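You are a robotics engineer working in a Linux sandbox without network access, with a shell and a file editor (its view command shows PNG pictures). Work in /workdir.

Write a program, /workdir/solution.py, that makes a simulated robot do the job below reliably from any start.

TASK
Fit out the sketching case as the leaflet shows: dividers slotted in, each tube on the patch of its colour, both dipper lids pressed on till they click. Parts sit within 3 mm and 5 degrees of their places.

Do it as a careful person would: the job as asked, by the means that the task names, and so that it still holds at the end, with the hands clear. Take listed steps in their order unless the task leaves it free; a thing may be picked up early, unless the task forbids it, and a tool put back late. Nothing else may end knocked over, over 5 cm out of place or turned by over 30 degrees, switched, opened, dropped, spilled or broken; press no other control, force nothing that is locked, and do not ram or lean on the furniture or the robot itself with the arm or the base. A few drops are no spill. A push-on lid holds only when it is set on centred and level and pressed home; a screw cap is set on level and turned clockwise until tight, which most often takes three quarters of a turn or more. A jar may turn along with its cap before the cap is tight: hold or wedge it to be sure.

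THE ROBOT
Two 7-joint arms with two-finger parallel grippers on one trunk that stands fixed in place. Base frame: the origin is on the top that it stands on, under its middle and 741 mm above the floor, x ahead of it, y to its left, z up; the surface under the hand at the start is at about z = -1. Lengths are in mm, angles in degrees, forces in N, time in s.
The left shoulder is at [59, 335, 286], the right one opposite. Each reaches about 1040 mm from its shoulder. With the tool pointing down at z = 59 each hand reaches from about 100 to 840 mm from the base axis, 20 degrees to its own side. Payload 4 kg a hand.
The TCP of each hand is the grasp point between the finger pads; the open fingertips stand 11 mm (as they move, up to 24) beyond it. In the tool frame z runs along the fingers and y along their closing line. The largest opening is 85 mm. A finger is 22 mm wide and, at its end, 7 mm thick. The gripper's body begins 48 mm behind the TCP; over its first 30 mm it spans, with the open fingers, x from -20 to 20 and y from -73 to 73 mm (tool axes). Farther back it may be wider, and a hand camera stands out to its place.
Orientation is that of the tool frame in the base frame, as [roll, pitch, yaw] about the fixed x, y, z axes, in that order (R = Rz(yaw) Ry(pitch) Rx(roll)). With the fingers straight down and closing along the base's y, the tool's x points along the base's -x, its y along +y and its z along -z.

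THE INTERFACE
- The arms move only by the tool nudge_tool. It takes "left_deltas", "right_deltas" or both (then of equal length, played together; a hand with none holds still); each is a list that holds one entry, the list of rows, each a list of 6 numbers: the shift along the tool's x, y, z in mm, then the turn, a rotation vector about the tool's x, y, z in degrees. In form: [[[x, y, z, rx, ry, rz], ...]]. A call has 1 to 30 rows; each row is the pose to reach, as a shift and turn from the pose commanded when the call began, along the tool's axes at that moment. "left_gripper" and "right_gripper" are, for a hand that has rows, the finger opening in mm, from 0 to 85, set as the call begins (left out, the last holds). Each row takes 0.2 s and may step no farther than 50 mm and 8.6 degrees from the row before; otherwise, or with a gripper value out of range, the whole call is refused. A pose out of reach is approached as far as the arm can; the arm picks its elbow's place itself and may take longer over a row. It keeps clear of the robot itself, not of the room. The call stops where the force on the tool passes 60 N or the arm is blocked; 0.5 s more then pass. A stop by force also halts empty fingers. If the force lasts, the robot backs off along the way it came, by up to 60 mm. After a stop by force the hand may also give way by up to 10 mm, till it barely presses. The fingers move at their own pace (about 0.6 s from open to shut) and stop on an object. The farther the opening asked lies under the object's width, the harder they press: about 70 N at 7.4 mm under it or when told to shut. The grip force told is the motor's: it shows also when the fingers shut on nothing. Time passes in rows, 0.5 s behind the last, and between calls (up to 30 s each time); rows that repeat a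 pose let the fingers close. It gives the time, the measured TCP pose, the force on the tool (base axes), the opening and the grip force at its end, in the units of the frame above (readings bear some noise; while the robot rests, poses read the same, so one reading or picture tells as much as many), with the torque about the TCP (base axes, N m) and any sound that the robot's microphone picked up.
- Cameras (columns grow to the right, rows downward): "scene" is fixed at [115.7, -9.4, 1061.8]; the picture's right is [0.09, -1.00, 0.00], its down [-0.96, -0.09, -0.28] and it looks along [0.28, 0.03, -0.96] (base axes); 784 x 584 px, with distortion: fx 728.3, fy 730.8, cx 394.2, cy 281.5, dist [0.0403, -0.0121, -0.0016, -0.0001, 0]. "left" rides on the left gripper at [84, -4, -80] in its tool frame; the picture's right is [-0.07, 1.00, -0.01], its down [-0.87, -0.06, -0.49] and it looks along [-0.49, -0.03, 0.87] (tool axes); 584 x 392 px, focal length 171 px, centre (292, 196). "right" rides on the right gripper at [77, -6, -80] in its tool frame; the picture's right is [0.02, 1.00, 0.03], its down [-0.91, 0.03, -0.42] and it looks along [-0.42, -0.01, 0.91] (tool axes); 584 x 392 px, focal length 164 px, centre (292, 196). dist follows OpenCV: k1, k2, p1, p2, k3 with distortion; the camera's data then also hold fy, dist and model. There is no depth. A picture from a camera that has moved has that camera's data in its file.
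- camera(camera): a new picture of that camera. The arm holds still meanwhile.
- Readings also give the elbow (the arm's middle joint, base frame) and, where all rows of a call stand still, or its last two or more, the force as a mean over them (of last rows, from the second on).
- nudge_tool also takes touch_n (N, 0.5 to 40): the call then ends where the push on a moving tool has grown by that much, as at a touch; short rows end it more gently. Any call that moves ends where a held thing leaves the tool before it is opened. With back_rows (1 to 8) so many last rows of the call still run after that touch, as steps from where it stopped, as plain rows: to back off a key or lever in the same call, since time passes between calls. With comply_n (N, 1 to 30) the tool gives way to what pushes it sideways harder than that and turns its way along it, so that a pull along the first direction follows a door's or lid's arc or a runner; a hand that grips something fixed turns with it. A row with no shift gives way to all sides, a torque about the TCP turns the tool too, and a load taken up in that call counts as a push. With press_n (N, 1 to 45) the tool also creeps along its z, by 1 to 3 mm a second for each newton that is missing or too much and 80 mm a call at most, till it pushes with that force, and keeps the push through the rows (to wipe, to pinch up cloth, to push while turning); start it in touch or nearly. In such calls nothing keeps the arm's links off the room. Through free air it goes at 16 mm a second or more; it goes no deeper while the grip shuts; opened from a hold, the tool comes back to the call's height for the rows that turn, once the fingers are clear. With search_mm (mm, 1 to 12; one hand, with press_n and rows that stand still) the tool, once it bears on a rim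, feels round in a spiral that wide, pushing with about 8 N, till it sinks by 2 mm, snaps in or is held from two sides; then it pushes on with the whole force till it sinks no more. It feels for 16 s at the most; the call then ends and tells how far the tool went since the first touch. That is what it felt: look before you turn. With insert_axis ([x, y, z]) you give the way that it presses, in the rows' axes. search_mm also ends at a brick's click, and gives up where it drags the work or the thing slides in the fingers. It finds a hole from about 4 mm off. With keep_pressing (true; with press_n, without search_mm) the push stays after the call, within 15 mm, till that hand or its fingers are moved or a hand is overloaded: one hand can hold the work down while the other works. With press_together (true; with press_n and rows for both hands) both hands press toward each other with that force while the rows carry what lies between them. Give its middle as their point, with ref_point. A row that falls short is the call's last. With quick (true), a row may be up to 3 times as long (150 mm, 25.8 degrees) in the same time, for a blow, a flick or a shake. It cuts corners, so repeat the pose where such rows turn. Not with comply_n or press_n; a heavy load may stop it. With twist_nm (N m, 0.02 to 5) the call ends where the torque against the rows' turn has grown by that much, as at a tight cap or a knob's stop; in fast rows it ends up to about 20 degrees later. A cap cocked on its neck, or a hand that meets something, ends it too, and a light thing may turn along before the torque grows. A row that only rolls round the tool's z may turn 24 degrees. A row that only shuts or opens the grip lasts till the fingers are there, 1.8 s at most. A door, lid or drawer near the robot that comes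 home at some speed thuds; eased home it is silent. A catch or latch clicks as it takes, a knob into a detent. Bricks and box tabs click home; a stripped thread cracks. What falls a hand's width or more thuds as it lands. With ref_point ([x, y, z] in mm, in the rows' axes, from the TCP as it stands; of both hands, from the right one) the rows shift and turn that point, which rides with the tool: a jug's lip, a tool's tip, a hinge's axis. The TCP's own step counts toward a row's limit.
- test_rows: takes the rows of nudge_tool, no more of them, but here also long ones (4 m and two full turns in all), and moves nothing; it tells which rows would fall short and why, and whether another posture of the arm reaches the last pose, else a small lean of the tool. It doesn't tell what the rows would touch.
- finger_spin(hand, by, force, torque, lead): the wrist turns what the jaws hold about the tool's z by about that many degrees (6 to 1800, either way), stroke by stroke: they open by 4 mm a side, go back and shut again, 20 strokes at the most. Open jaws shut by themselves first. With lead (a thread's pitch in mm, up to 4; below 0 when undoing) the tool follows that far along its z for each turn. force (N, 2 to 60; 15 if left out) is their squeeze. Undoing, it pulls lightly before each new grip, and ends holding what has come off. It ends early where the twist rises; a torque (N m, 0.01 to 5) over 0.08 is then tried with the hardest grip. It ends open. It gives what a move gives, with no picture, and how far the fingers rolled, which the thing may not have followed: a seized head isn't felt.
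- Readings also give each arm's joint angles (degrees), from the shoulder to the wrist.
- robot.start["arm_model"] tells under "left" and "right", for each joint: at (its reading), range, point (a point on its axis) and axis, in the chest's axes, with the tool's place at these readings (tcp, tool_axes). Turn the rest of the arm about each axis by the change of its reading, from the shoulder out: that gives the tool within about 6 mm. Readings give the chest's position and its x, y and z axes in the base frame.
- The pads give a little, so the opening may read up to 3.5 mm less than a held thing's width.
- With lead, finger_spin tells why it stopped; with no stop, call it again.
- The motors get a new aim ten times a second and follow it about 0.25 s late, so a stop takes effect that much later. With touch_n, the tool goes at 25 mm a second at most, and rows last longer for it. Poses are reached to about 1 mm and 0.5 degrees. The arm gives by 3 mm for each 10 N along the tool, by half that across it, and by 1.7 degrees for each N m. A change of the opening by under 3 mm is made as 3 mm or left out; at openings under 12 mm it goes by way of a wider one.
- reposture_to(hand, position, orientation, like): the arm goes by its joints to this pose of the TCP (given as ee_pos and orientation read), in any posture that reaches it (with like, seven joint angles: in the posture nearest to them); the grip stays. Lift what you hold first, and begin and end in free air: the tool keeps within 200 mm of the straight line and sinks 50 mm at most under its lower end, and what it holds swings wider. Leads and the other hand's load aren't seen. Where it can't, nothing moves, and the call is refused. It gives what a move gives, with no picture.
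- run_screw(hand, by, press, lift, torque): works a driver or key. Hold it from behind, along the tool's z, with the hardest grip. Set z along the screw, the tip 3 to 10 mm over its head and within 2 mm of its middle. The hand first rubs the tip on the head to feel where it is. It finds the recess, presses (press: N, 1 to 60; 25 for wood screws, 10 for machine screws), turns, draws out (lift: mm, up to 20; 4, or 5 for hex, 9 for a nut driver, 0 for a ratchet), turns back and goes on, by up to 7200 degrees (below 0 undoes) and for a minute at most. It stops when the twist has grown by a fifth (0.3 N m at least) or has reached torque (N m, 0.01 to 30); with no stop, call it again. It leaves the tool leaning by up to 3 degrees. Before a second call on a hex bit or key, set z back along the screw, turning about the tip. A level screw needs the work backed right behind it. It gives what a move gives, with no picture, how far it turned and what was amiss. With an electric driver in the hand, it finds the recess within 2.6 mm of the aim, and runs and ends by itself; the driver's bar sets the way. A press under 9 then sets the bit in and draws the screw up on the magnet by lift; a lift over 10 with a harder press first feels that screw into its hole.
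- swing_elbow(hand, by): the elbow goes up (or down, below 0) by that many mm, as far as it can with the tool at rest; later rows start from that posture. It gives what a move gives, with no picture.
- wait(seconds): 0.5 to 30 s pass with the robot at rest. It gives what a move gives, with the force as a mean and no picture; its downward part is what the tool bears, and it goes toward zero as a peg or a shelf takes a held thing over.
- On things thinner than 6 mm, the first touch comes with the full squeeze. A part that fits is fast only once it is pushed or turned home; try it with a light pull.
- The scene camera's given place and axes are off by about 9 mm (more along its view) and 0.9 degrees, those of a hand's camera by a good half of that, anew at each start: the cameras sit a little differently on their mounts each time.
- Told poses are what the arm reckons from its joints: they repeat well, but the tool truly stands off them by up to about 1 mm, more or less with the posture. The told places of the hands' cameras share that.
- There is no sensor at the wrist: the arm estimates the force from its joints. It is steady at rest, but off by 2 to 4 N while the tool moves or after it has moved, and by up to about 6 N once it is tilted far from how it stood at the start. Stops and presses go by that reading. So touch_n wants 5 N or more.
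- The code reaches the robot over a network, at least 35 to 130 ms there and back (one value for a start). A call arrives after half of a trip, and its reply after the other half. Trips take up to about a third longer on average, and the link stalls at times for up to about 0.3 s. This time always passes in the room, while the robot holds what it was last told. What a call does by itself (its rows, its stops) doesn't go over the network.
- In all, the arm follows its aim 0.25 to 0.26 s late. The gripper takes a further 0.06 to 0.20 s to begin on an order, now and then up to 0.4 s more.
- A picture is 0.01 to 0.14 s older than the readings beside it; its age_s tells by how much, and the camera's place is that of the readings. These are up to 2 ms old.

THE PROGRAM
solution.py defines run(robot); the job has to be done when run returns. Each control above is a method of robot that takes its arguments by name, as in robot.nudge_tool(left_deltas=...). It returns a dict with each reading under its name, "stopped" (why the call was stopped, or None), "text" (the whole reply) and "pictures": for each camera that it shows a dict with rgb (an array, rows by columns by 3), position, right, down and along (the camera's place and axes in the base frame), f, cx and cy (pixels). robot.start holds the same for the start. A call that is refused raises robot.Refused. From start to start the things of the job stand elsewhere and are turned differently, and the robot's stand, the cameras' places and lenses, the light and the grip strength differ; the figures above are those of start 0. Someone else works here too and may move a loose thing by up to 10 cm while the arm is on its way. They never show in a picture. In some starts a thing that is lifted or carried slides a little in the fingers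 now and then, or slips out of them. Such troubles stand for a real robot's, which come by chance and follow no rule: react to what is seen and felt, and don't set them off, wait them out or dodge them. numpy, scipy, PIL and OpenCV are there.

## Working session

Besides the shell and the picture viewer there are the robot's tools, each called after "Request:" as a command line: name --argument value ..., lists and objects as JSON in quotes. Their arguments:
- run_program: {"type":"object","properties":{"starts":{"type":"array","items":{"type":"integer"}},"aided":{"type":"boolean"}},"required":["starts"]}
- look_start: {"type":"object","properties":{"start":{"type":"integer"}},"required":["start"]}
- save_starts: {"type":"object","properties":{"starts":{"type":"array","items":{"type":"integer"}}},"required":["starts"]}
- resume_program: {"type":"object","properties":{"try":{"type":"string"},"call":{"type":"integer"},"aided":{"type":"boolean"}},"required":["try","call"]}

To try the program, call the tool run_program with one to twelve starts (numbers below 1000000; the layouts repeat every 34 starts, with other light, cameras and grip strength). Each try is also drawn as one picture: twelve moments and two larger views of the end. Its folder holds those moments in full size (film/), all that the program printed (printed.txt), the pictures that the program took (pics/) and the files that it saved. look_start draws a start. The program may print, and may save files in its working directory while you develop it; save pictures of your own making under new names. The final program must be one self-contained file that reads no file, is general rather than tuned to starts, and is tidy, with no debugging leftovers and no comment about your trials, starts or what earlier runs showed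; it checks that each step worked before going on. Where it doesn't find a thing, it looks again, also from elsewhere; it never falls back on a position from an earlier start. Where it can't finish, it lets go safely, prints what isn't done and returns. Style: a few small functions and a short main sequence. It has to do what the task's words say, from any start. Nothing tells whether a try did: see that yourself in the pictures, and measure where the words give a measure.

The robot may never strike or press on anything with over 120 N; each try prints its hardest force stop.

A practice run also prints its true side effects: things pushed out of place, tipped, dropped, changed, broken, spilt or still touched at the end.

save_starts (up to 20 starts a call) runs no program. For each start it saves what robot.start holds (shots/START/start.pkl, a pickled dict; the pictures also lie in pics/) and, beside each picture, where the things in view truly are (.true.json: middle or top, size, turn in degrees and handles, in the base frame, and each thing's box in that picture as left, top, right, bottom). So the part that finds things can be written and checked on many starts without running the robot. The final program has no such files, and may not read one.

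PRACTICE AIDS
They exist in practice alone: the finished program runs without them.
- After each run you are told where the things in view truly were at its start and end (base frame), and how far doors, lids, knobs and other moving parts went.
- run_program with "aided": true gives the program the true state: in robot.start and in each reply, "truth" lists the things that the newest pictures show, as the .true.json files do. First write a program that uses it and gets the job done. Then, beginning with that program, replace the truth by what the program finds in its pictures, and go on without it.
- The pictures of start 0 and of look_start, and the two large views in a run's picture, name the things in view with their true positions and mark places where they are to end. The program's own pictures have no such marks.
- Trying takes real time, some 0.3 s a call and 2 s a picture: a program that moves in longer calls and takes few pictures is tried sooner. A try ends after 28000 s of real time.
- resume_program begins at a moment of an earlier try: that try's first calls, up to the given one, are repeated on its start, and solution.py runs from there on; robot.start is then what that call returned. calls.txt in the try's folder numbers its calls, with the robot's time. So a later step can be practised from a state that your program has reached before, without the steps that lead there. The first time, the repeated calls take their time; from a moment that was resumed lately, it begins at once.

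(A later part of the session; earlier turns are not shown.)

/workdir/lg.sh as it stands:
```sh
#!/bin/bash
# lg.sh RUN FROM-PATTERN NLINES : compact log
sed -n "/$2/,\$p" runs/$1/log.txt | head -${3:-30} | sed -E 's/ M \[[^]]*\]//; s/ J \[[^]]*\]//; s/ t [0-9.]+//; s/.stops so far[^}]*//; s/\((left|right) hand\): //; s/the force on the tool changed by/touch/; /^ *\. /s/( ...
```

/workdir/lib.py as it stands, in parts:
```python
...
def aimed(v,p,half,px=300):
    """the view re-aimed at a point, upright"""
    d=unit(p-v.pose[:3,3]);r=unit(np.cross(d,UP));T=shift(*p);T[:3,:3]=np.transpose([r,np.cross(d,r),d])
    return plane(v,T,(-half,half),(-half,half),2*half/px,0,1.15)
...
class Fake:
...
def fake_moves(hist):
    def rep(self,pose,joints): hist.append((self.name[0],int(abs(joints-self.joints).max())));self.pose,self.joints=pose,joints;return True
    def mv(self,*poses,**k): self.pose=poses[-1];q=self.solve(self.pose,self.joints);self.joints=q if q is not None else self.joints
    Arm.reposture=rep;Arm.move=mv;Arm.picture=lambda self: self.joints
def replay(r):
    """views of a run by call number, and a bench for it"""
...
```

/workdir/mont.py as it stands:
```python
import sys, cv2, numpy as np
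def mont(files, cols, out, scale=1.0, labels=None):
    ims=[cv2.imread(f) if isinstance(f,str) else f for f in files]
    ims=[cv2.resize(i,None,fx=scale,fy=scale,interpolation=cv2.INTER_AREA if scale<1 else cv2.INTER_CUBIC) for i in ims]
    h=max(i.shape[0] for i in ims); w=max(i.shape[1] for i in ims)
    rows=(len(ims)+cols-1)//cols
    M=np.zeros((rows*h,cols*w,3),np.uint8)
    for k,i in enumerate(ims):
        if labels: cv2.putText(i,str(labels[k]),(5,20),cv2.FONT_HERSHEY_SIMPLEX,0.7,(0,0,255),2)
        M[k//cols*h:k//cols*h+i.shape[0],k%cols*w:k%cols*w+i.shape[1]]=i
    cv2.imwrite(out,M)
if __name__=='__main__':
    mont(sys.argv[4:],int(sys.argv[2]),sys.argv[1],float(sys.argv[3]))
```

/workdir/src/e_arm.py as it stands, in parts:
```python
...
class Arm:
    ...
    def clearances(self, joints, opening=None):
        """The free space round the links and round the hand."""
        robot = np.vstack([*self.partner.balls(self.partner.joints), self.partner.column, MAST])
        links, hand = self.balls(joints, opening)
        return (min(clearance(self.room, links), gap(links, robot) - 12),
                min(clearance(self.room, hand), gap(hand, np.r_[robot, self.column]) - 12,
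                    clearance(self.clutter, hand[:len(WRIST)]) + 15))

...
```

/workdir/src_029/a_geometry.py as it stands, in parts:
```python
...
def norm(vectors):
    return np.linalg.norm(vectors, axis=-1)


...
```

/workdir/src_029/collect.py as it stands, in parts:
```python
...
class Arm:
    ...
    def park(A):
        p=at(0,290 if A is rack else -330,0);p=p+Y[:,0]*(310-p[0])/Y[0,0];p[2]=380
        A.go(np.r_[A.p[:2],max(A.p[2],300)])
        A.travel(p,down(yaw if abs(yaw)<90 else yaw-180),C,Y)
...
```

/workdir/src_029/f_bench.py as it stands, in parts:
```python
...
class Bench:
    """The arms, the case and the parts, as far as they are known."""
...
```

View /workdir/runs/030_start72/film.png

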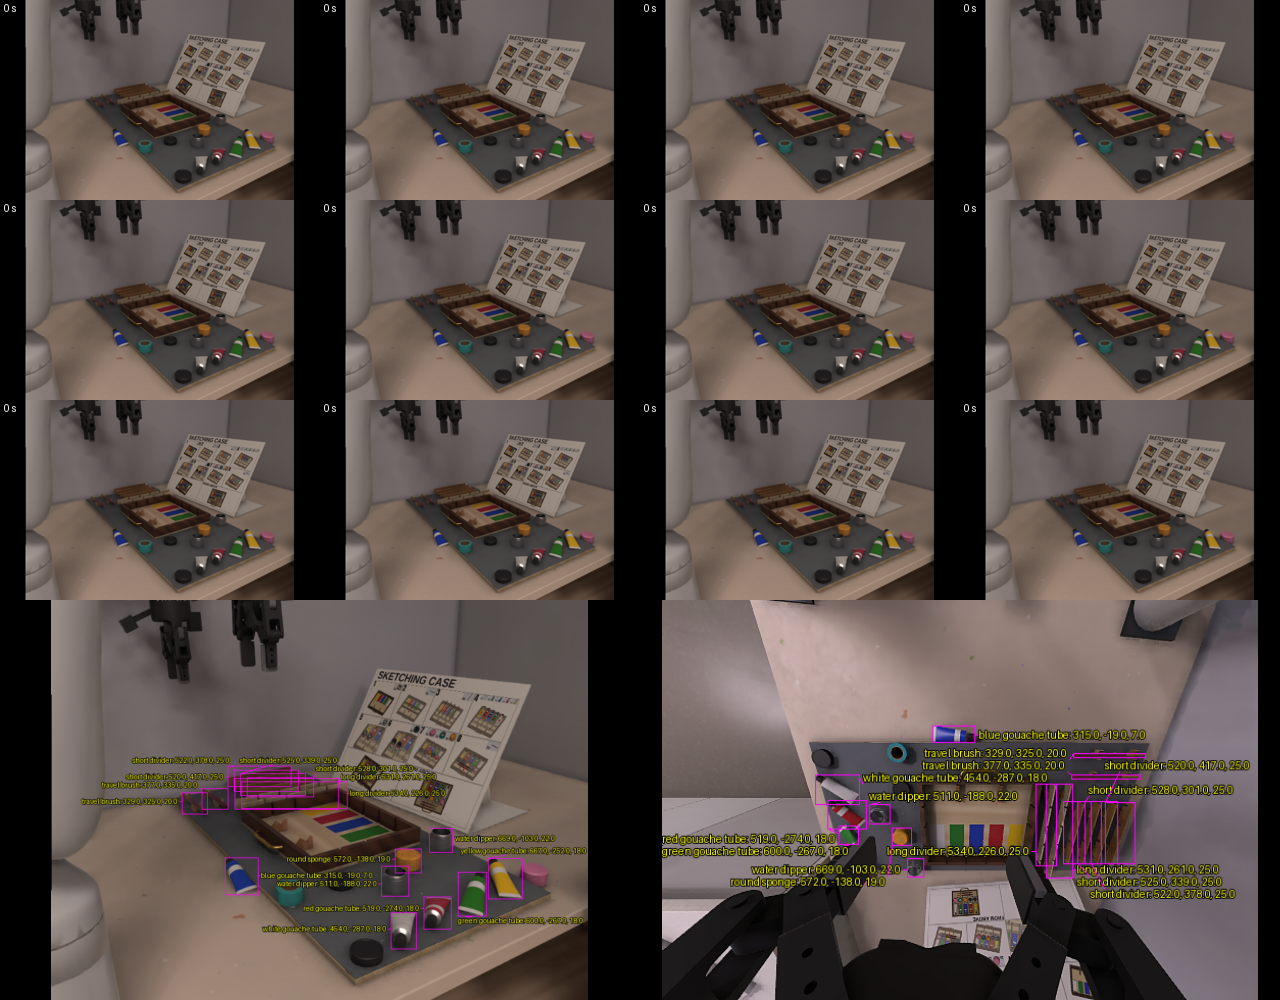

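```bash
cd /workdir && cat src/d_search.py; sed -n '/^class Outline/,$p' src/b_vision.py; grep "^found\|^ *not" runs/030_start94/log.txt | head -12 | cut -c1-120
```

```text
# ---------------------------------------------------------------- finding parts

GRID = 1.5


def edge_field(image, noise):
    """The edges of an image as two maps (cosine and sine of twice their direction), fading out at the noise."""
    gx, gy = (cv2.Sobel(image, -1, 1 - k, k, scale=.25).reshape(*image.shape[:2], -1) for k in (0, 1))
    energy = (gx * gx + gy * gy).sum(2) + noise ** 2
    return [(gx * gx - gy * gy).sum(2) / energy, 2 * (gx * gy).sum(2) / energy]


class Plans:
    """Edges and colours in level planes round a frame, as a mean over views: sharp for what lies in the plane."""
    NEARNESS = 2e-6, 2e-5  # solid angles of a square mm at which a view counts not at all, and in full

    def __init__(self, views, frame, extent):
        xs, ys = np.meshgrid(*(np.arange(-half, half, GRID) for half in extent))
        self.views, self.frame, self.points, self.made = views, frame, np.dstack([xs, ys, 0 * xs]), {}

    def maps(self, view, points, colours):
        rgb = view.shows(points)
        return edge_field(rgb, 12) + [likeness(rgb, colour) ** (4 if colour == 'white' else 1) for colour in colours]

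    def at(self, height, colours):
        key = round(height), *colours
        if key not in self.made:
            points = moved(self.frame @ shift(z=height), self.points)
            coarse, total, weights = points[2::5, 2::5], 0, .05
            for view in self.views:
                rays = view.pose[:3, 3] - coarse
                seen = view.sees(coarse.reshape(-1, 3)).reshape(coarse.shape[:2])
                weight = cv2.resize(np.float32(seen * ramp(rays[..., 2] / norm(rays) ** 3, *self.NEARNESS)), points.shape[1::-1])
                total, weights = total + weight * np.array(self.maps(view, points, colours)), weights + weight
            self.made[key] = np.float32(total / weights)
        return self.made[key]


class Changes(Plans):
    """The same maps for what has come to show since earlier views from the same places."""
    NEARNESS = 0, 5e-6

    def __init__(self, earlier, views, frame, extent):
        super().__init__(views, frame, extent)
        self.earlier = {view: (old, view.rgb.mean((0, 1)) / old.rgb.mean((0, 1))) for view, old in zip(views, earlier)}

    def change(self, view, points):
        old, gain = self.earlier[view]
        return view.shows(points) - gain * old.shows(points)

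    def amount(self, thing):
        points = moved(thing.pose, .6 * thing.shape.points)[None]
        return sum(norm(self.change(view, points)).mean() for view in self.views)

    def maps(self, view, points, colours):
        change, rgb = self.change(view, points), view.shows(points)
        return edge_field(change, 10) + [ramp(norm(change), 8, 30) * (.5 + .5 * likeness(rgb, colour)) for colour in colours]


def correlate(maps, filters):
    return sum(cv2.filter2D(m, -1, f, borderType=cv2.BORDER_CONSTANT) for m, f in zip(maps, filters))


def templates(shape, colours, attitude):
    """What the plan maps should show of a shape in that attitude, as one filter for each map."""
    half = int(norm(shape.corners).max() / GRID) + 6
    masks, edges = {colour: np.zeros((2 * half + 1,) * 2, np.float32) for colour in colours}, 0
    for colour, hull in zip(shape.colours, shape.hulls):
        if colour in masks:
            mask = np.zeros((2 * half + 1,) * 2, np.uint8)
            corners = np.int32(16 * (moved(attitude, hull.points)[:, :2] / GRID + half))
            mask = np.float32(cv2.fillConvexPoly(mask, cv2.convexHull(corners), 255, cv2.LINE_AA, 4)) / 255
            masks[colour], edges = np.maximum(masks[colour], mask), edges + np.array(edge_field(mask, .7))
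    filters, area = list(edges / np.hypot(*edges).sum()), sum(mask.sum() ** .5 for mask in masks.values())
    for colour, mask in masks.items():
        ring = cv2.dilate(mask, np.ones((9, 9))) - mask
        contrast = 0 if colour == 'steel' else .7
        filters.append((mask / mask.sum() - contrast * ring / ring.sum()) * mask.sum() ** .5 / area)
    return filters


def stances(kind, scale):
    """The poses over a point of the board in which a part may be laid out."""
    if kind.family in ('divider', 'brush'):
        yaws, height = ((0,), 13) if kind.family == 'divider' else ((-90, 90), 8)
        return [shift(z=height * scale) @ turn(z=yaw + skew) for yaw in yaws for skew in np.arange(-12, 12.1, 1.5)]
    return [shift(z=level * scale) @ turn(z=yaw) @ kind.rest
            for level in (TABLE, BOARD) for yaw in range(0, 360, 360 if kind.round else 15)]


def fallen_stances(kind):
    rolls = (0, 90) if kind.family == 'divider' else (0,)
    yaws = np.arange(0, 360 / len(rolls), 360 if kind.round else 350 / kind.half[0])
    return [shift(z=z) @ turn(z=yaw) @ turn(x=roll) for z in (-6, 7, 20, 33) for yaw in yaws for roll in rolls]


def sightings(kind, plans, poses):
    """Likely poses of a part, best first."""
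    colours = sorted({colour for colour in kind.colours if colour})
    best = which = 0
    for index, pose in enumerate(poses):
        top = moved(pose, kind.corners)[:, 2].max()
        maps = plans.at(top if kind.round or kind.family == 'divider' else pose[2, 3], colours)
        score = correlate(maps, templates(kind, colours, pose))
        best, which = np.maximum(score, best), np.where(score > best, index, which)
    while best.max() > .12:
        peak = np.unravel_index(best.argmax(), best.shape)
        pose = shift(*plans.points[peak]) @ poses[which[peak]]
        STATE['score'] = best[peak]  #D
        yield plans.frame @ pose
        offsets = (plans.points - plans.points[peak]) @ pose[:3, :3]
        best[(abs(offsets) < .6 * kind.half + 8).all(2)] = 0


def nearest_views(views, point, count=6):
    seeing = [view for view in views if view.sees(point + box([-12, 12], [-12, 12], [0])).all()]
    return sorted(seeing, key=lambda view: norm(view.pose[:3, 3] - point))[:count]


def settled(kind, pose, ground):
    """The pose in which a part would rest there, be it level or leaning over the board's edge."""
    pose, (low, high) = inverse(ground.pose) @ pose, ground.shape.hulls[0].points[[0, -1]]
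    for step in (4, .5):
        leans = Rotation.from_rotvec(step * box(range(-8, 9), range(-8, 9), [0]), degrees=True).as_matrix()
        points = kind.points @ (leans @ pose[:3, :3]).transpose(0, 2, 1) + pose[:3, 3]
        on_board = ((points > low) & (points < high))[..., :2].all(2)
        rises = (np.where(on_board, high[2], low[2]) - points[..., 2]).max(1)
        pose[:3, :3] = leans[rises.argmin()] @ pose[:3, :3]
        pose[2, 3] += rises.min()
    return ground.pose @ pose


def best_of(things):
    return max(things, key=lambda thing: thing.support)


def notch_contrast(kind, pose, views):
    """How much the places where a divider would have its notches differ from the wood beside them."""
    total = 0
    for view, notch in itertools.product(views, kind.notches):
        face = np.sign(moved(inverse(pose), view.pose[:3, 3])[1]) * kind.half[1]
        spots = moved(pose, notch + box([0, -5.5, 5.5], [face], [0]))
        if view.sees(spots).all():
            rgb = view.shows(spots[None])[0]
            total += norm(rgb[1:] - rgb[0]).min()
    return total


def fit_among(kind, pose, views, reaches, others, leeway=(8, 8, 6, 12, 12, 10)):
    """A fit that loses its support as far as the part would reach into other things, or be one of them."""
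    part = fit(kind, pose, views, kind.fixable * leeway, reaches, others)
    points = np.r_[moved(part.pose, kind.points), [part.position]]
    part.support *= ramp(min([thing.distance(points).min() for thing in others], default=0), -7, -2)
    part.support *= not any(thing.shape is kind and thing.distance(part.position[None]) < 1 for thing in others)
    return part


def identify(kind, pose, views, others, ground=None):
    """The best fit of a part near a pose; one that rests on the ground, else at the pose's height, is preferred."""
    def resting_near(start):
        start = settled(kind, start, ground) if ground else start
        return fit_among(kind, start, views, (4, 3, 2, 1.5), others, (8, 8, .7, 5 if kind.family == 'tube' else .5, .5, 10))
    pivot = moved(pose, [0, 0, kind.half[2] * kind.round])
    steps = [(0, 0, 0), *box([-3.5, 3.5], [-3.5, 3.5], [0])]
    leans = [(0, 0, 0)] + [side * pose[:3, k] * min(20, 900 / kind.half[1 - k]) for k in (0, 1) for side in (-1, 1)]
    resting = resting_near(best_of(resting_near(shift(*step) @ pose) for step in steps).pose)
    leaning = [fit_among(kind, about(pivot, lean) @ pose, views, (7, 5, 3, 2), others) for lean in leans]
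    free = fit_among(kind, best_of([resting] + leaning).pose, views, (3, 2, 2, 1.5), others)
    STATE['both'] = np.array([resting.support, free.support])  #D
    ends = box([-1, 1], [0], [0]) * kind.half
    only_rolled = not kind.round and norm(moved(free.pose - resting.pose, ends)).max() < 4
    if kind.family == 'tube' and not ground:
        needed = .4
    elif only_rolled and ground:  # a slim part's roll shows poorly in its outline
        needed = .6
    else:
        needed = 1.05 if kind.half[0] > 60 else .9 if ground else .75
    part = resting if resting.support > needed * free.support else free
    if kind.family == 'divider' and ground:
        ways = [part.pose @ turn(*half_turn) for half_turn in 180 * np.eye(4)[:, :3]]
        way = max(ways, key=lambda way: notch_contrast(kind, way, views))
        part = resting_near(way) if part is resting else fit_among(kind, way, views, (3, 2, 1.5), others)
    return part


def tumbled(kind, pose, views, others):
    """The likeliest poses of a part that lies anyhow, near a pose."""
    parts = []
    for *jitter, spin, pitch, roll in np.random.default_rng(0).uniform(-1, 1, (500, 6)):
        place = pose[:3, 3] + np.multiply(jitter, [6, 8, 16])
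        yaw = heading(pose[:, 0]) + 180 * (spin if kind.round else spin > 0)
        attitude = turn(z=yaw) @ turn(y=pitch * abs(pitch) * 1800 / kind.half[0] * (not kind.round)) @ turn(x=180 * roll)
        parts.append(Thing(kind, shift(*place) @ attitude))
    for reaches, blockers, keep in (((8, 5), (), 50), ((6, 4, 3, 2), others, 3)):
        parts = [fit_among(kind, part.pose, views, reaches, blockers) for part in parts]
        parts = sorted(parts, key=lambda part: -part.support)[:keep]
    return [part.pose for part in parts]


class Outline:
    """The edges of a thing that show in a view, each sample matched to the best edge near it in the picture."""

    def __init__(self, thing, view, reach, others=()):
        shape, eye = thing.shape, view.pose[:3, 3]
        facing = np.einsum('nkj,nj->nk', shape.sides, moved(inverse(thing.pose), eye) - shape.points) > 0
        rim = facing[:, 0] != facing[:, 1]
        index = np.flatnonzero(rim | facing.all(1) & shape.sharp & (reach < 2.5))
        points = moved(thing.pose, shape.points[index])
        seen = view.sees(points, others) & ~thing.hides(eye, points)
        index, self.points, self.view = index[seen], points[seen], view
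        self.index, self.rim, self.pixels = index, rim[index], view.project(self.points)
        step = view.project(moved(thing.pose, shape.points[index] + .1 * shape.along[index])) - self.pixels
        out = view.project(moved(thing.pose, shape.points[index] + .1 * shape.sides[index].sum(1))) - self.pixels
        self.across = unit(step)[:, ::-1] * [1, -1]
        self.across *= np.where((self.across * out).sum(1) < 0, -1, 1)[:, None]
        self.length = np.minimum(10 * norm(step) * shape.spacing[index], 2.) / 2
        self.offset = self.strength = self.match = np.zeros(len(index))
        self.colours = np.array(shape.colours)[shape.owner[index]]
        if len(index):
            self.search(unit(step), reach)

    def search(self, along, reach):
        offsets = np.arange(-reach - 2.5, reach + 2.6, .5)
        line = self.pixels[:, None] + offsets[:, None] * self.across[:, None]
        before, middle, after = (self.view.colours(line + k * along[:, None]) for k in (-1, 0, 1))
        rgb = (before + middle + after) / 3
        like = np.zeros(rgb.shape[:2])
        for colour in set(self.colours):
            like[self.colours == colour] = likeness(rgb[self.colours == colour], colour)
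        slope = norm(rgb[:, 4:-2] - rgb[:, 2:-4])
        left, peak, right = slope[:, :-2], slope[:, 1:-1], slope[:, 2:]
        clear = np.maximum(peak - .7 * norm(after - before)[:, 4:-4], 0) * (peak >= left) * (peak > right)
        strength = clear ** 2 / (clear ** 2 + 50)
        inside, outside, offsets = like[:, :-8], like[:, 8:], offsets[4:-4]
        fitting = np.where(self.rim[:, None], (.15 + inside) * (1.3 - outside), 1)
        merit = strength * clear ** .3 * fitting * np.exp(-.5 * (offsets / reach) ** 2)
        best = np.arange(len(merit)), merit.argmax(1)
        bend = np.minimum(left[best] - 2 * peak[best] + right[best], -1e-6)
        self.offset = offsets[best[1]] + np.clip(.25 * (left[best] - right[best]) / bend, -.25, .25)
        self.strength, self.match = strength[best], inside[best]

    def gradients(self):
        """Pixels across the edge for each mm that a sample point moves along the base's axes."""
        pose = self.view.pose
        local = moved(inverse(pose), self.points)
        inward = -(self.across * local[:, :2]).sum(1) / local[:, 2]
        return (np.c_[self.across, inward] * self.view.focal / local[:, 2:]) @ pose[:3, :3].T


def sensitivity(pose, points, gradients):
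    """Pixels across each edge for a mm or degree that the points move along or about the pose's axes."""
    local = gradients @ pose[:3, :3]
    return np.c_[local, np.radians(np.cross(moved(inverse(pose), points), local))]


def nudged(pose, step):
    return pose @ shift(*step[:3]) @ turn(*step[3:6])


def difference(a, b):
    """The step that nudges pose a to pose b."""
    relative = inverse(a) @ b
    return np.r_[relative[:3, 3], rotvec(relative)]


def robust_step(rows, outlines, reach, drift, leeway):
    """The step that best explains the outlines' offsets, the unknowns being expected within their leeway."""
    offsets = np.concatenate([o.offset for o in outlines])
    trust = np.concatenate([o.length * o.strength * (.3 + .7 * o.match) for o in outlines])
    stiffness, step = 1 / np.square(leeway), np.zeros(len(leeway))
    for tolerance in np.geomspace(reach / 1.5, max(reach / 6, .3), 5):
        weighted = rows.T * trust / (1 + ((offsets - rows @ step) / tolerance) ** 2) ** 2
        step = np.linalg.solve(weighted @ rows + np.diag(stiffness), weighted @ offsets - stiffness * drift)
    return step


def fit(shape, pose, views, leeway, reaches=(6, 4, 3, 2, 1.5), others=()):
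    """The thing near a pose that best fits the views; its edges are sought within ever fewer pixels."""
    thing = Thing(shape, pose)
    for reach in reaches:
        outlines = [Outline(thing, view, reach, others) for view in views]
        rows = np.vstack([sensitivity(thing.pose, o.points, o.gradients()) for o in outlines])
        step = robust_step(rows, outlines, reach, difference(pose, thing.pose), leeway)
        thing.pose = nudged(thing.pose, step)
    misfit = np.concatenate([o.offset for o in outlines]) - rows @ step
    length = np.concatenate([o.length * o.rim for o in outlines])
    borne = np.concatenate([o.strength * (.1 + .9 * o.match) for o in outlines]) * ramp(abs(misfit), 1.2, .5)
    main = length * np.concatenate([o.colours == shape.colours[0] for o in outlines])
    coloured = np.concatenate([o.match for o in outlines]) @ main / (main.sum() + .1)
    thing.outlined = borne @ length / (length.sum() + 5)
    thing.support = thing.outlined * ramp(coloured, 0, .4)
    return thing


def calibrate(solids, scale, pose, views, reaches, leeway):
    """Fit the case, its scale and the mount of the views' camera together."""
    lens, case = views[0].lens, Thing(Shape(solids, scale), pose)
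    for reach in reaches:
        outlines = [Outline(case, view, reach) for view in views]
        rows = np.vstack([np.c_[sensitivity(case.pose, o.points, o.gradients()),
                                -sensitivity(o.view.pose, o.points, o.gradients()),
                                (o.gradients() * (o.points - case.position)).sum(1)] for o in outlines])
        drift = np.r_[difference(pose, case.pose), difference(np.eye(4), lens.mount), 0]
        step = robust_step(rows, outlines, reach, drift, leeway)
        lens.mount, scale = nudged(lens.mount, step[6:]), scale * (1 + step[12])
        case = Thing(Shape(solids, scale), nudged(case.pose, step))
    return case, scale


found long divider [ 31.7 173.3 13.6] yaw -180.0 tilt [0.3 0.3] support 0.65
found long divider [ 33.4 -382.3 4.8] yaw -0.5 tilt [154.9 -2.4] support 0.58
 not long divider [ 32. 210. 13.7] yaw -0.0 tilt [0.1 0.3] support 0.51
 not long divider [ -9.3 378.5 9.3] yaw -5.6 tilt [-150.8 48.3] support 0.28
found short divider [ 29.8 329.7 14.5] yaw 180.0 tilt [-0.1 0.1] support 0.55
found short divider [ 45.9 370.3 11.2] yaw -179.4 tilt [-0.6 0.5] support 0.46
found short divider [ 32.1 250.7 13.9] yaw -180.0 tilt [1.1 0.4] support 0.43
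found short divider [ 31. 290.7 13.6] yaw -179.9 tilt [-0.1 0.4] support 0.39
 not short divider [ 99. 372.5 12.4] yaw 177.3 tilt [-1.6 -3.8] support 0.29
 not short divider [-18.5 212. 14.3] yaw -179.9 tilt [169. 0.5] support 0.05
found green tube [-106. -346. 2.9] yaw -153.6 tilt [-8.2 5.5] support 0.62
 not green tube [ -74.9 -329. -1.3] yaw 24.9 tilt [-3.7 18.8] support 0.14
```

```bash
cd /workdir && cat > t64.py <<'E'
from lib import *
from multiprocessing import Pool
def one(n):
    hist=[];fake_moves(hist);b=Bench(Fake(n));out=[n]
    for a in b.arms: out+=[a.joints.round().astype(int),np.round(a.clearances(a.joints))]
    t=time.time()
    try:
        b.park(b.rack_arm);b.park(b.open_arm)
    except Trouble as e: out.append(e)
    odd=any(abs(j[2])>45 or c.min()<25 for j,c in (out[1:3],out[3:5])) or len(out)>5
    if odd: print(*out,hist,'%.0fs'%(time.time()-t),flush=True)
Pool(2).map(one,[int(a) for a in sys.argv[1:]] or range(54),1)
E
python3 t64.py
```

```text
0 [ -9  14 -36  98   9  70 150] [  6. 129.] [  6  20 -32  80  10  83 142] [218. 168.] [('l', 73), ('l', 73), ('r', 117)] 0s
2 [  58   22   82  104  -23   74 -149] [31.  6.] [ 21  11 -20  88   4  81 139] [219. 219.] [('l', 81), ('l', 77), ('r', 118)] 0s
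3 [   9   24   35   80  -14   80 -154] [23. -1.] [ 45  19   0  78   0  83 135] [210. 210.] [('l', 79), ('l', 79), ('r', 118)] 0s
4 [  38    8   49   99   -6   76 -168] [54. 30.] [ 46  20  -1  80   0  80 134] [229. 193.] [('l', 87), ('l', 87), ('r', 117)] 0s
6 [ -9  14 -38  93   9  77 150] [ -4. 124.] [ 22  11 -19  87   4  82 139] [182. 132.] [('l', 72), ('l', 72), ('r', 115)] 0s
5 [-128  -45  -79  101  -44   90 -126] [78. 53.] [ 12  24 -30  81  12  79 138] [141. 131.] the arm has no free way there [] 3s
7 [-14  21 -32  93  12  70 160] [ 11. 105.] [ 26  26 -14  80   6  74 140] [203. 155.] [('l', 77), ('l', 77), ('r', 123)] 0s
8 [ 23  11 -18  87   3  83 139] [ 68. 145.] [-18  11 -41  99   8  73 155] [ 16. 121.] [('r', 75), ('r', 75), ('l', 121)] 0s
9 [-11   4 -26  96   2  80 165] [-7. 96.] [ 22  24 -17  79   7  78 140] [218. 167.] [('l', 76), ('l', 76), ('r', 117)] 0s
10 [  11   28   38   77  -17   81 -154] [  6. -18.] [ 37  16  -7  85   2  79 136] [226. 225.] [('l', 80), ('l', 80), ('r', 114)] 0s
11 [-32  16 -48  85  12  84 164] [-19.  90.] [ 36  16  -8  83   2  81 136] [237. 195.] [('l', 79), ('l', 79), ('r', 112)] 0s
12 [  28   22   56   94  -19   75 -148] [28.  3.] [ 37  17  -7  87   2  76 135] [211. 211.] [('l', 76), ('l', 76), ('r', 115)] 0s
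13 [  36   31   64   81  -28   85 -153] [52. 28.] [-12  22 -48  98  17  69 140] [269. 194.] [('l', 78), ('l', 78), ('r', 117)] 0s
14 [-11  14 -39  95   9  74 151] [-18. 107.] [-18  18 -55  87  15  83 143] [267. 224.] [('l', 72), ('l', 72), ('r', 114)] 0s
15 [ -4  20 -19  92   7  70 164] [ 6. 96.] [  0  22 -36  94  14  68 140] [262. 208.] [('l', 81), ('l', 91), ('r', 112)] 0s
16 [  83   33  121  104  -28   94 -140] [31.  6.] [ 16  25 -25  86  11  72 139] [237. 241.] [('l', 120), ('l', 73), ('r', 112)] 0s
17 [ -5   9 -27  92   4  80 158] [ 22. 147.] [  0  20 -39  81  12  83 141] [237. 187.] [('l', 76), ('l', 76), ('r', 119)] 0s
18 [ -96  -18  -80   99  -18   84 -161] [101.  77.] [ 13  24 -28  82  12  77 138] [254. 218.] [('l', 125), ('l', 82), ('r', 117)] 0s
19 [  4  19 -32  86  10  78 144] [ 64. 160.] [-25  22 -51  82  17  84 154] [-14. 129.] [('r', 74), ('r', 74), ('l', 129)] 0s
20 [  3   8 -17  90   2  82 160] [ 11. 110.] [-11  22 -48  95  17  71 139] [268. 225.] [('l', 78), ('l', 78), ('r', 115)] 0s
21 [  46   20   67   85  -18   87 -159] [35. 12.] [  9  24 -31  86  13  74 138] [257. 283.] [('l', 80), ('l', 80), ('r', 116)] 0s
22 [-113  -45  -58   99  -38  105 -128] [119.  96.] [ 20  23 -18  80   7  78 142] [152. 157.] [('l', 71), ('l', 71), ('l', 66), ('r', 123)] 0s
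23 [  31   25   59   89  -22   78 -150] [45. 20.] [ 40  15  -3  80   1  85 137] [185. 184.] [('l', 76), ('l', 76), ('r', 117)] 0s
24 [ -3   6 -18 102   2  73 164] [ 6. 96.] [ 19  23 -21  78   8  80 141] [221. 171.] [('l', 79), ('l', 79), ('r', 117)] 0s
25 [ -2   9 -24  92   4  80 158] [ 10. 149.] [  0  20 -39  83  13  81 141] [236. 188.] [('l', 77), ('l', 77), ('r', 120)] 0s
26 [  42   24   60   94  -21   74 -159] [56. 41.] [ 33  15 -12  85   3  80 136] [189. 189.] [('l', 84), ('l', 84), ('r', 116)] 0s
27 [  3  15 -24  97   7  69 151] [  9. 128.] [ -9  15 -40  89  10  79 147] [252. 204.] [('l', 73), ('l', 73), ('r', 124)] 0s
28 [-11  24 -33  91  13  70 156] [ 12. 110.] [-12  20 -48  94  15  73 141] [267. 209.] [('l', 75), ('l', 75), ('r', 124)] 0s
29 [ -1  10 -22 101   4  70 158] [ 6. 95.] [  1  21 -35  92  13  71 142] [248. 200.] [('l', 76), ('l', 76), ('r', 118)] 0s
30 [-19  25 -49  81  19  82 150] [-23. 123.] [-12  22 -49  98  18  68 139] [269. 202.] [('l', 73), ('l', 73), ('r', 121)] 0s
31 [  35   33   57   85  -28   78 -156] [ 11. -13.] [  1  17 -34  80  10  85 145] [257. 258.] [('l', 81), ('l', 81), ('r', 120)] 0s
32 [ -4  20 -20  92   7  69 162] [ 2. 83.] [ -3  20 -37  95  12  70 143] [262. 239.] [('l', 80), ('l', 80), ('r', 117)] 0s
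33 [  32   23   63   88  -21   82 -148] [40. 15.] [  9  23 -32  83  12  77 139] [256. 215.] [('l', 76), ('l', 76), ('r', 119)] 0s
35 [  31   24   57   77  -20   89 -156] [66. 41.] [ 38  17  -6  84   2  80 136] [187. 187.] [('l', 79), ('l', 79), ('r', 116)] 0s
36 [  37   31   66   81  -28   86 -152] [ 12. -13.] [ 35  16  -9  85   2  79 136] [148. 148.] [('l', 78), ('l', 78), ('r', 115)] 0s
37 [  19   15   44   98  -11   71 -152] [16. -8.] [ 34  15 -10  81   2  84 136] [239. 268.] [('l', 78), ('l', 78), ('r', 119)] 0s
39 [  25   20   50   83  -15   85 -155] [22. -2.] [ 33  15 -11  82   3  83 136] [234. 233.] [('l', 79), ('l', 79), ('r', 114)] 0s
38 [-129  -39  -81  106  -39   83 -124] [32.  7.] [ 40  20  -5  89   2  72 134] [69. 68.] the arm has no free way there [] 3s
40 [-16  12 -40 100   8  70 154] [-8. 99.] [  2  24 -36  92  15  69 138] [240. 191.] [('l', 74), ('l', 74), ('r', 115)] 0s
42 [ 30  10  -9  89   2  81 141] [ 68. 125.] [-19  19 -55  91  16  78 142] [-12. 125.] [('r', 69), ('r', 69), ('l', 122)] 0s
43 [  38   35   65   86  -32   79 -151] [56. 32.] [ 18  27 -23  84  11  71 137] [189. 189.] [('l', 78), ('l', 78), ('r', 115)] 0s
44 [  21   17   45  100  -13   68 -153] [  4. -20.] [ 33  15 -11  82   3  83 136] [239. 255.] [('l', 83), ('l', 79), ('r', 112)] 0s
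45 [-37  14 -49  86  11  85 167] [-27.  79.] [ 44  21  -2  89   1  70 134] [225. 183.] [('l', 81), ('l', 81), ('r', 110)] 0s
47 [ -5  16 -33  97   9  70 149] [  9. 178.] [-10  21 -47  94  16  72 140] [242. 194.] [('l', 72), ('l', 72), ('r', 118)] 0s
48 [ -1  16 -34  85   9  82 146] [ 10. 133.] [  0  20 -38  84  13  80 141] [180. 133.] [('l', 71), ('l', 71), ('r', 113)] 0s
49 [ -7   3 -19 102   1  76 168] [ 6. 78.] [  9  25 -31  90  14  69 138] [258. 196.] [('l', 84), ('l', 84), ('r', 109)] 0s
50 [  9   6  -7  98   1  76 164] [ 1. 60.] [ 28  13 -14  87   3  80 137] [199. 151.] [('l', 75), ('l', 75), ('r', 109)] 0s
51 [ -7  11 -30  99   6  71 155] [ 12. 142.] [ -7  18 -42  87  12  79 143] [262. 217.] [('l', 76), ('l', 76), ('r', 121)] 0s
```

```bash
cd /workdir && ./lg.sh 030_start69 "==== yellow tube" 135 170 | grep -v "^ \. " | head -40; cat > t65.py <<'E'
from lib import *
b=replay(sys.argv[1]);last=None
for e in b.S['seen']:
    for t in e['truth']:
        if sys.argv[2] in t['name']:
            s={k:v for k,v in t.items() if k not in ('box','name')}
            if last is None or norm(np.subtract(s['centre'],last['centre']))>6: print(e['n'],str(s)[:250],e['held'] and e['held'][0]);last=s
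E
python3 t65.py 030_start69 yellow; python3 t65.py 030_start81 white | head -4
```

```text
==== yellow tube call 410 cpu 100.56 MB 328
plan right 7.04 30.34 tilt 0.78
seen yellow tube [ -26.6 -302.9 2.9] yaw -107.0 tilt [-9.9 -2.5] support 0.48 moved [-0.16 0.04 0.1 -1.02 -0.54 0.04] [0.48 0.5 ] last 0.01 3
TROUBLE yellow tube it is no longer there
==== retry call 421 cpu 101.48 MB 328
changes [ 10. 10. 11. 18. 20. 9. 10. 23. 12. 11. 273.]
examined [ 55. -297. -6.] [427, 429, 431, 433] yellow tube [ 55.8 -304.3 3. ] yaw -86.7 tilt [136.1 102.1] support 0.69 true [ 1. -1. -4.] tilt 161
amount 279.24
plan right 7.07 30.34 tilt 0.99
seen yellow tube [ 55.8 -303.9 3.4] yaw -86.7 tilt [136.5 100.4] support 0.72 moved [-0.31 -0.02 -0.45 0.32 0.67 -0.06] [0.72 0.73] last 0.75 3
gripped yellow tube 0.46 34.8
hold [-0.08 0.31 -0.46 0.04 0.85 0.14] 0.68 slid [-0.07 0.31 -0.61 0.03 1.64 0.23] 0.7 w 0.46 35.0
truehold yellow tube [-1.66 1.29 3.24] tilt 161 10.53
case [ 0.06 0.15 0.28 -0. -0. -0.04] support 0.36
case elsewhere [-0. 0.14 0.33 -0. -0. -0.03] support 0.36
hold [ 0.16 -0.07 0.2 -0.01 0.6 -0.01] 0.67 slid [ 0.15 0.24 0.28 -0.11 1.13 -0.31] 0.68 w 0.46 34.3
truehold yellow tube [-2.01 0.93 2.68] tilt 151 19.91
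case [ 0.08 0.06 0.1 -0. -0. 0.01] support 0.39
case elsewhere [ 0.07 0.1 0.1 -0. -0. 0.01] support 0.41
hold [-0.27 -0.15 0.05 0.01 0.3 0.06] 0.63 slid [-0.28 -0.1 0.04 -0.07 0.65 -0.02] 0.65 w 0.46 34.7
truehold yellow tube [-1.35 0.9 3.74] tilt 151 19.49
down yellow tube [ -0.48 0.61 8.98 0.17 -11.51 1.56] short 0.26
case [ 0.07 0.29 -0.1 0. -0. 0.14] support 0.56
SEAT yellow tube [ 0.38 -1.86 0.13 6.2 -0.08 -0.46] support 0.56 [0.56 0.57]
trueseat yellow tube [ 1.89 -2.23 -3.37] yaw 0.24 tilt 161
case [-0.02 0.03 -0.01 0.05 -0.03 -0.01] support 0.47
SEAT yellow tube [ 0.11 1.48 0.31 6.56 0.08 -1.33] support 0.55 [0.55 0.55]
trueseat yellow tube [ 1.37 1.85 -3.4 ] yaw -0.75 tilt 161
==== dipper call 479 cpu 139.15 MB 329
plan right 4.49 55.21 tilt 0.15
seen dipper [ -33.3 -170.8 10. ] yaw -0.0 tilt [ 0.3 -0.1] support 0.62 moved [-0.22 0.34 -0.09 0.11 -0.09 -0. ] [0.62 0.62] last 0.57 3
gripped dipper -0.11 21.8
hold [ 0.35 -0.33 0.27 0.04 -0.28 0. ] 0.71 slid [ 0.3 -0.34 0.39 0.03 -0.38 0. ] 0.71 w -0.11 21.8
truehold dipper [ 0.33 -0.37 -0.53] tilt 0 0.29
case [-0.27 -0.64 -0.14 -0. -0. -0.1 ] support 0.53
hold [-0.1 0.3 0.24 -0.09 -0.3 0. ] 0.57 slid [-0.52 0.3 0.68 -0.07 -0.09 -0. ] 0.57 w -0.11 22.0
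truehold dipper [ 0.85 0.43 -0.75] tilt 0 0.1
case [ 0. 0.15 -0.12 -0. -0. 0.02] support 0.52
hold [-0.26 -0.2 -0.03 0.02 -0.17 0. ] 0.6 slid [-0.19 -0.19 -0.09 0.01 -0.25 0. ] 0.6 w -0.11 22.1
truehold dipper [ 0.73 -0.34 -0.31] tilt 0 0.32
4 {'centre': [469.0, -233.0, 13.0], 'size': [35.0, 90.0, 25.0], 'yaw': 171.0, 'tilt': 7, 'foot_top_z': [-2.0, 28.0]} None
420 {'centre': [554.0, -225.0, 6.0], 'size': [35.0, 90.0, 25.0], 'yaw': 11.0, 'tilt': 162, 'foot_top_z': [-20.0, 33.0]} None
449 {'centre': [553.0, -225.0, 77.0], 'size': [35.0, 90.0, 25.0], 'yaw': 11.0, 'tilt': 161, 'foot_top_z': [50.0, 104.0]} yellow tube
452 {'centre': [501.0, 179.0, 84.0], 'size': [35.0, 90.0, 25.0], 'yaw': 99.0, 'tilt': 151, 'foot_top_z': [50.0, 118.0]} yellow tube
454 {'centre': [502.0, 180.0, 55.0], 'size': [35.0, 90.0, 25.0], 'yaw': 99.0, 'tilt': 151, 'foot_top_z': [21.0, 89.0]} yellow tube
461 {'centre': [504.0, 177.0, 12.0], 'size': [35.0, 90.0, 25.0], 'yaw': 97.0, 'tilt': 161, 'foot_top_z': [-15.0, 39.0]} None
4 {'centre': [449.0, -297.0, 23.0], 'size': [36.0, 93.0, 26.0], 'yaw': 157.0, 'tilt': 7, 'foot_top_z': [7.0, 38.0]} None
239 {'centre': [489.0, -291.0, 23.0], 'size': [36.0, 93.0, 26.0], 'yaw': 168.0, 'tilt': 3, 'foot_top_z': [8.0, 37.0]} None
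270 {'centre': [487.0, -290.0, 94.0], 'size': [36.0, 93.0, 26.0], 'yaw': 169.0, 'tilt': 6, 'foot_top_z': [79.0, 110.0]} white tube
273 {'centre': [502.0, -73.0, 103.0], 'size': [36.0, 93.0, 26.0], 'yaw': -84.0, 'tilt': 12, 'foot_top_z': [81.0, 126.0]} white tube
```

Request:
save_starts --starts '[200,201,202,203,204,205,206,207,208,209,210,211,212,213,214,215,216,217,218,72]'

```text
shots/200: start.pkl, pics/000_scene.true.json, pics/000_right.true.json, pics/000_left.true.json
shots/201: start.pkl, pics/000_scene.true.json, pics/000_right.true.json, pics/000_left.true.json
shots/202: start.pkl, pics/000_scene.true.json, pics/000_right.true.json, pics/000_left.true.json
shots/203: start.pkl, pics/000_scene.true.json, pics/000_right.true.json, pics/000_left.true.json
shots/204: start.pkl, pics/000_scene.true.json, pics/000_right.true.json, pics/000_left.true.json
shots/205: start.pkl, pics/000_scene.true.json, pics/000_right.true.json, pics/000_left.true.json
shots/206: start.pkl, pics/000_scene.true.json, pics/000_right.true.json, pics/000_left.true.json
shots/207: start.pkl, pics/000_scene.true.json, pics/000_right.true.json, pics/000_left.true.json
shots/208: start.pkl, pics/000_scene.true.json, pics/000_right.true.json, pics/000_left.true.json
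shots/209: start.pkl, pics/000_scene.true.json, pics/000_right.true.json, pics/000_left.true.json
shots/210: start.pkl, pics/000_scene.true.json, pics/000_right.true.json, pics/000_left.true.json
shots/211: start.pkl, pics/000_scene.true.json, pics/000_right.true.json, pics/000_left.true.json
shots/212: start.pkl, pics/000_scene.true.json, pics/000_right.true.json, pics/000_left.true.json
shots/213: start.pkl, pics/000_scene.true.json, pics/000_right.true.json, pics/000_left.true.json
shots/214: start.pkl, pics/000_scene.true.json, pics/000_right.true.json, pics/000_left.true.json
shots/215: start.pkl, pics/000_scene.true.json, pics/000_right.true.json, pics/000_left.true.json
shots/216: start.pkl, pics/000_scene.true.json, pics/000_right.true.json, pics/000_left.true.json
shots/217: start.pkl, pics/000_scene.true.json, pics/000_right.true.json, pics/000_left.true.json
shots/218: start.pkl, pics/000_scene.true.json, pics/000_right.true.json, pics/000_left.true.json
shots/72: start.pkl, pics/000_scene.true.json, pics/000_right.true.json, pics/000_left.true.json
```

```bash
cd /workdir && cat > t66.py <<'E'
from lib import *
b=replay('030_start69');ims=[]
def tr(e,name): return next((np.array(t['centre']) for t in e['truth'] if name in t['name']),None)
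for name,ns in (('yellow',range(412,419)),('yellow',range(436,447)),('red',range(378,387)),('yellow',range(470,479))):
    es=[e for e in b.S['seen'] if e['n'] in ns and tr(e,name) is not None][-3:]
    for e in es:
        im=aimed(b.V[e['n']],tr(e,name),60,300);cv2.putText(im,str(e['n']),(5,15),0,.5,(0,255,255));ims.append(im)
while len(ims)%4: ims.append(ims[0]*0)
cv2.imwrite('v/s.png',np.vstack([np.hstack(ims[i:i+4]) for i in range(0,len(ims),4)]))
E
python3 t66.py && echo ok
```

```text
ok
```

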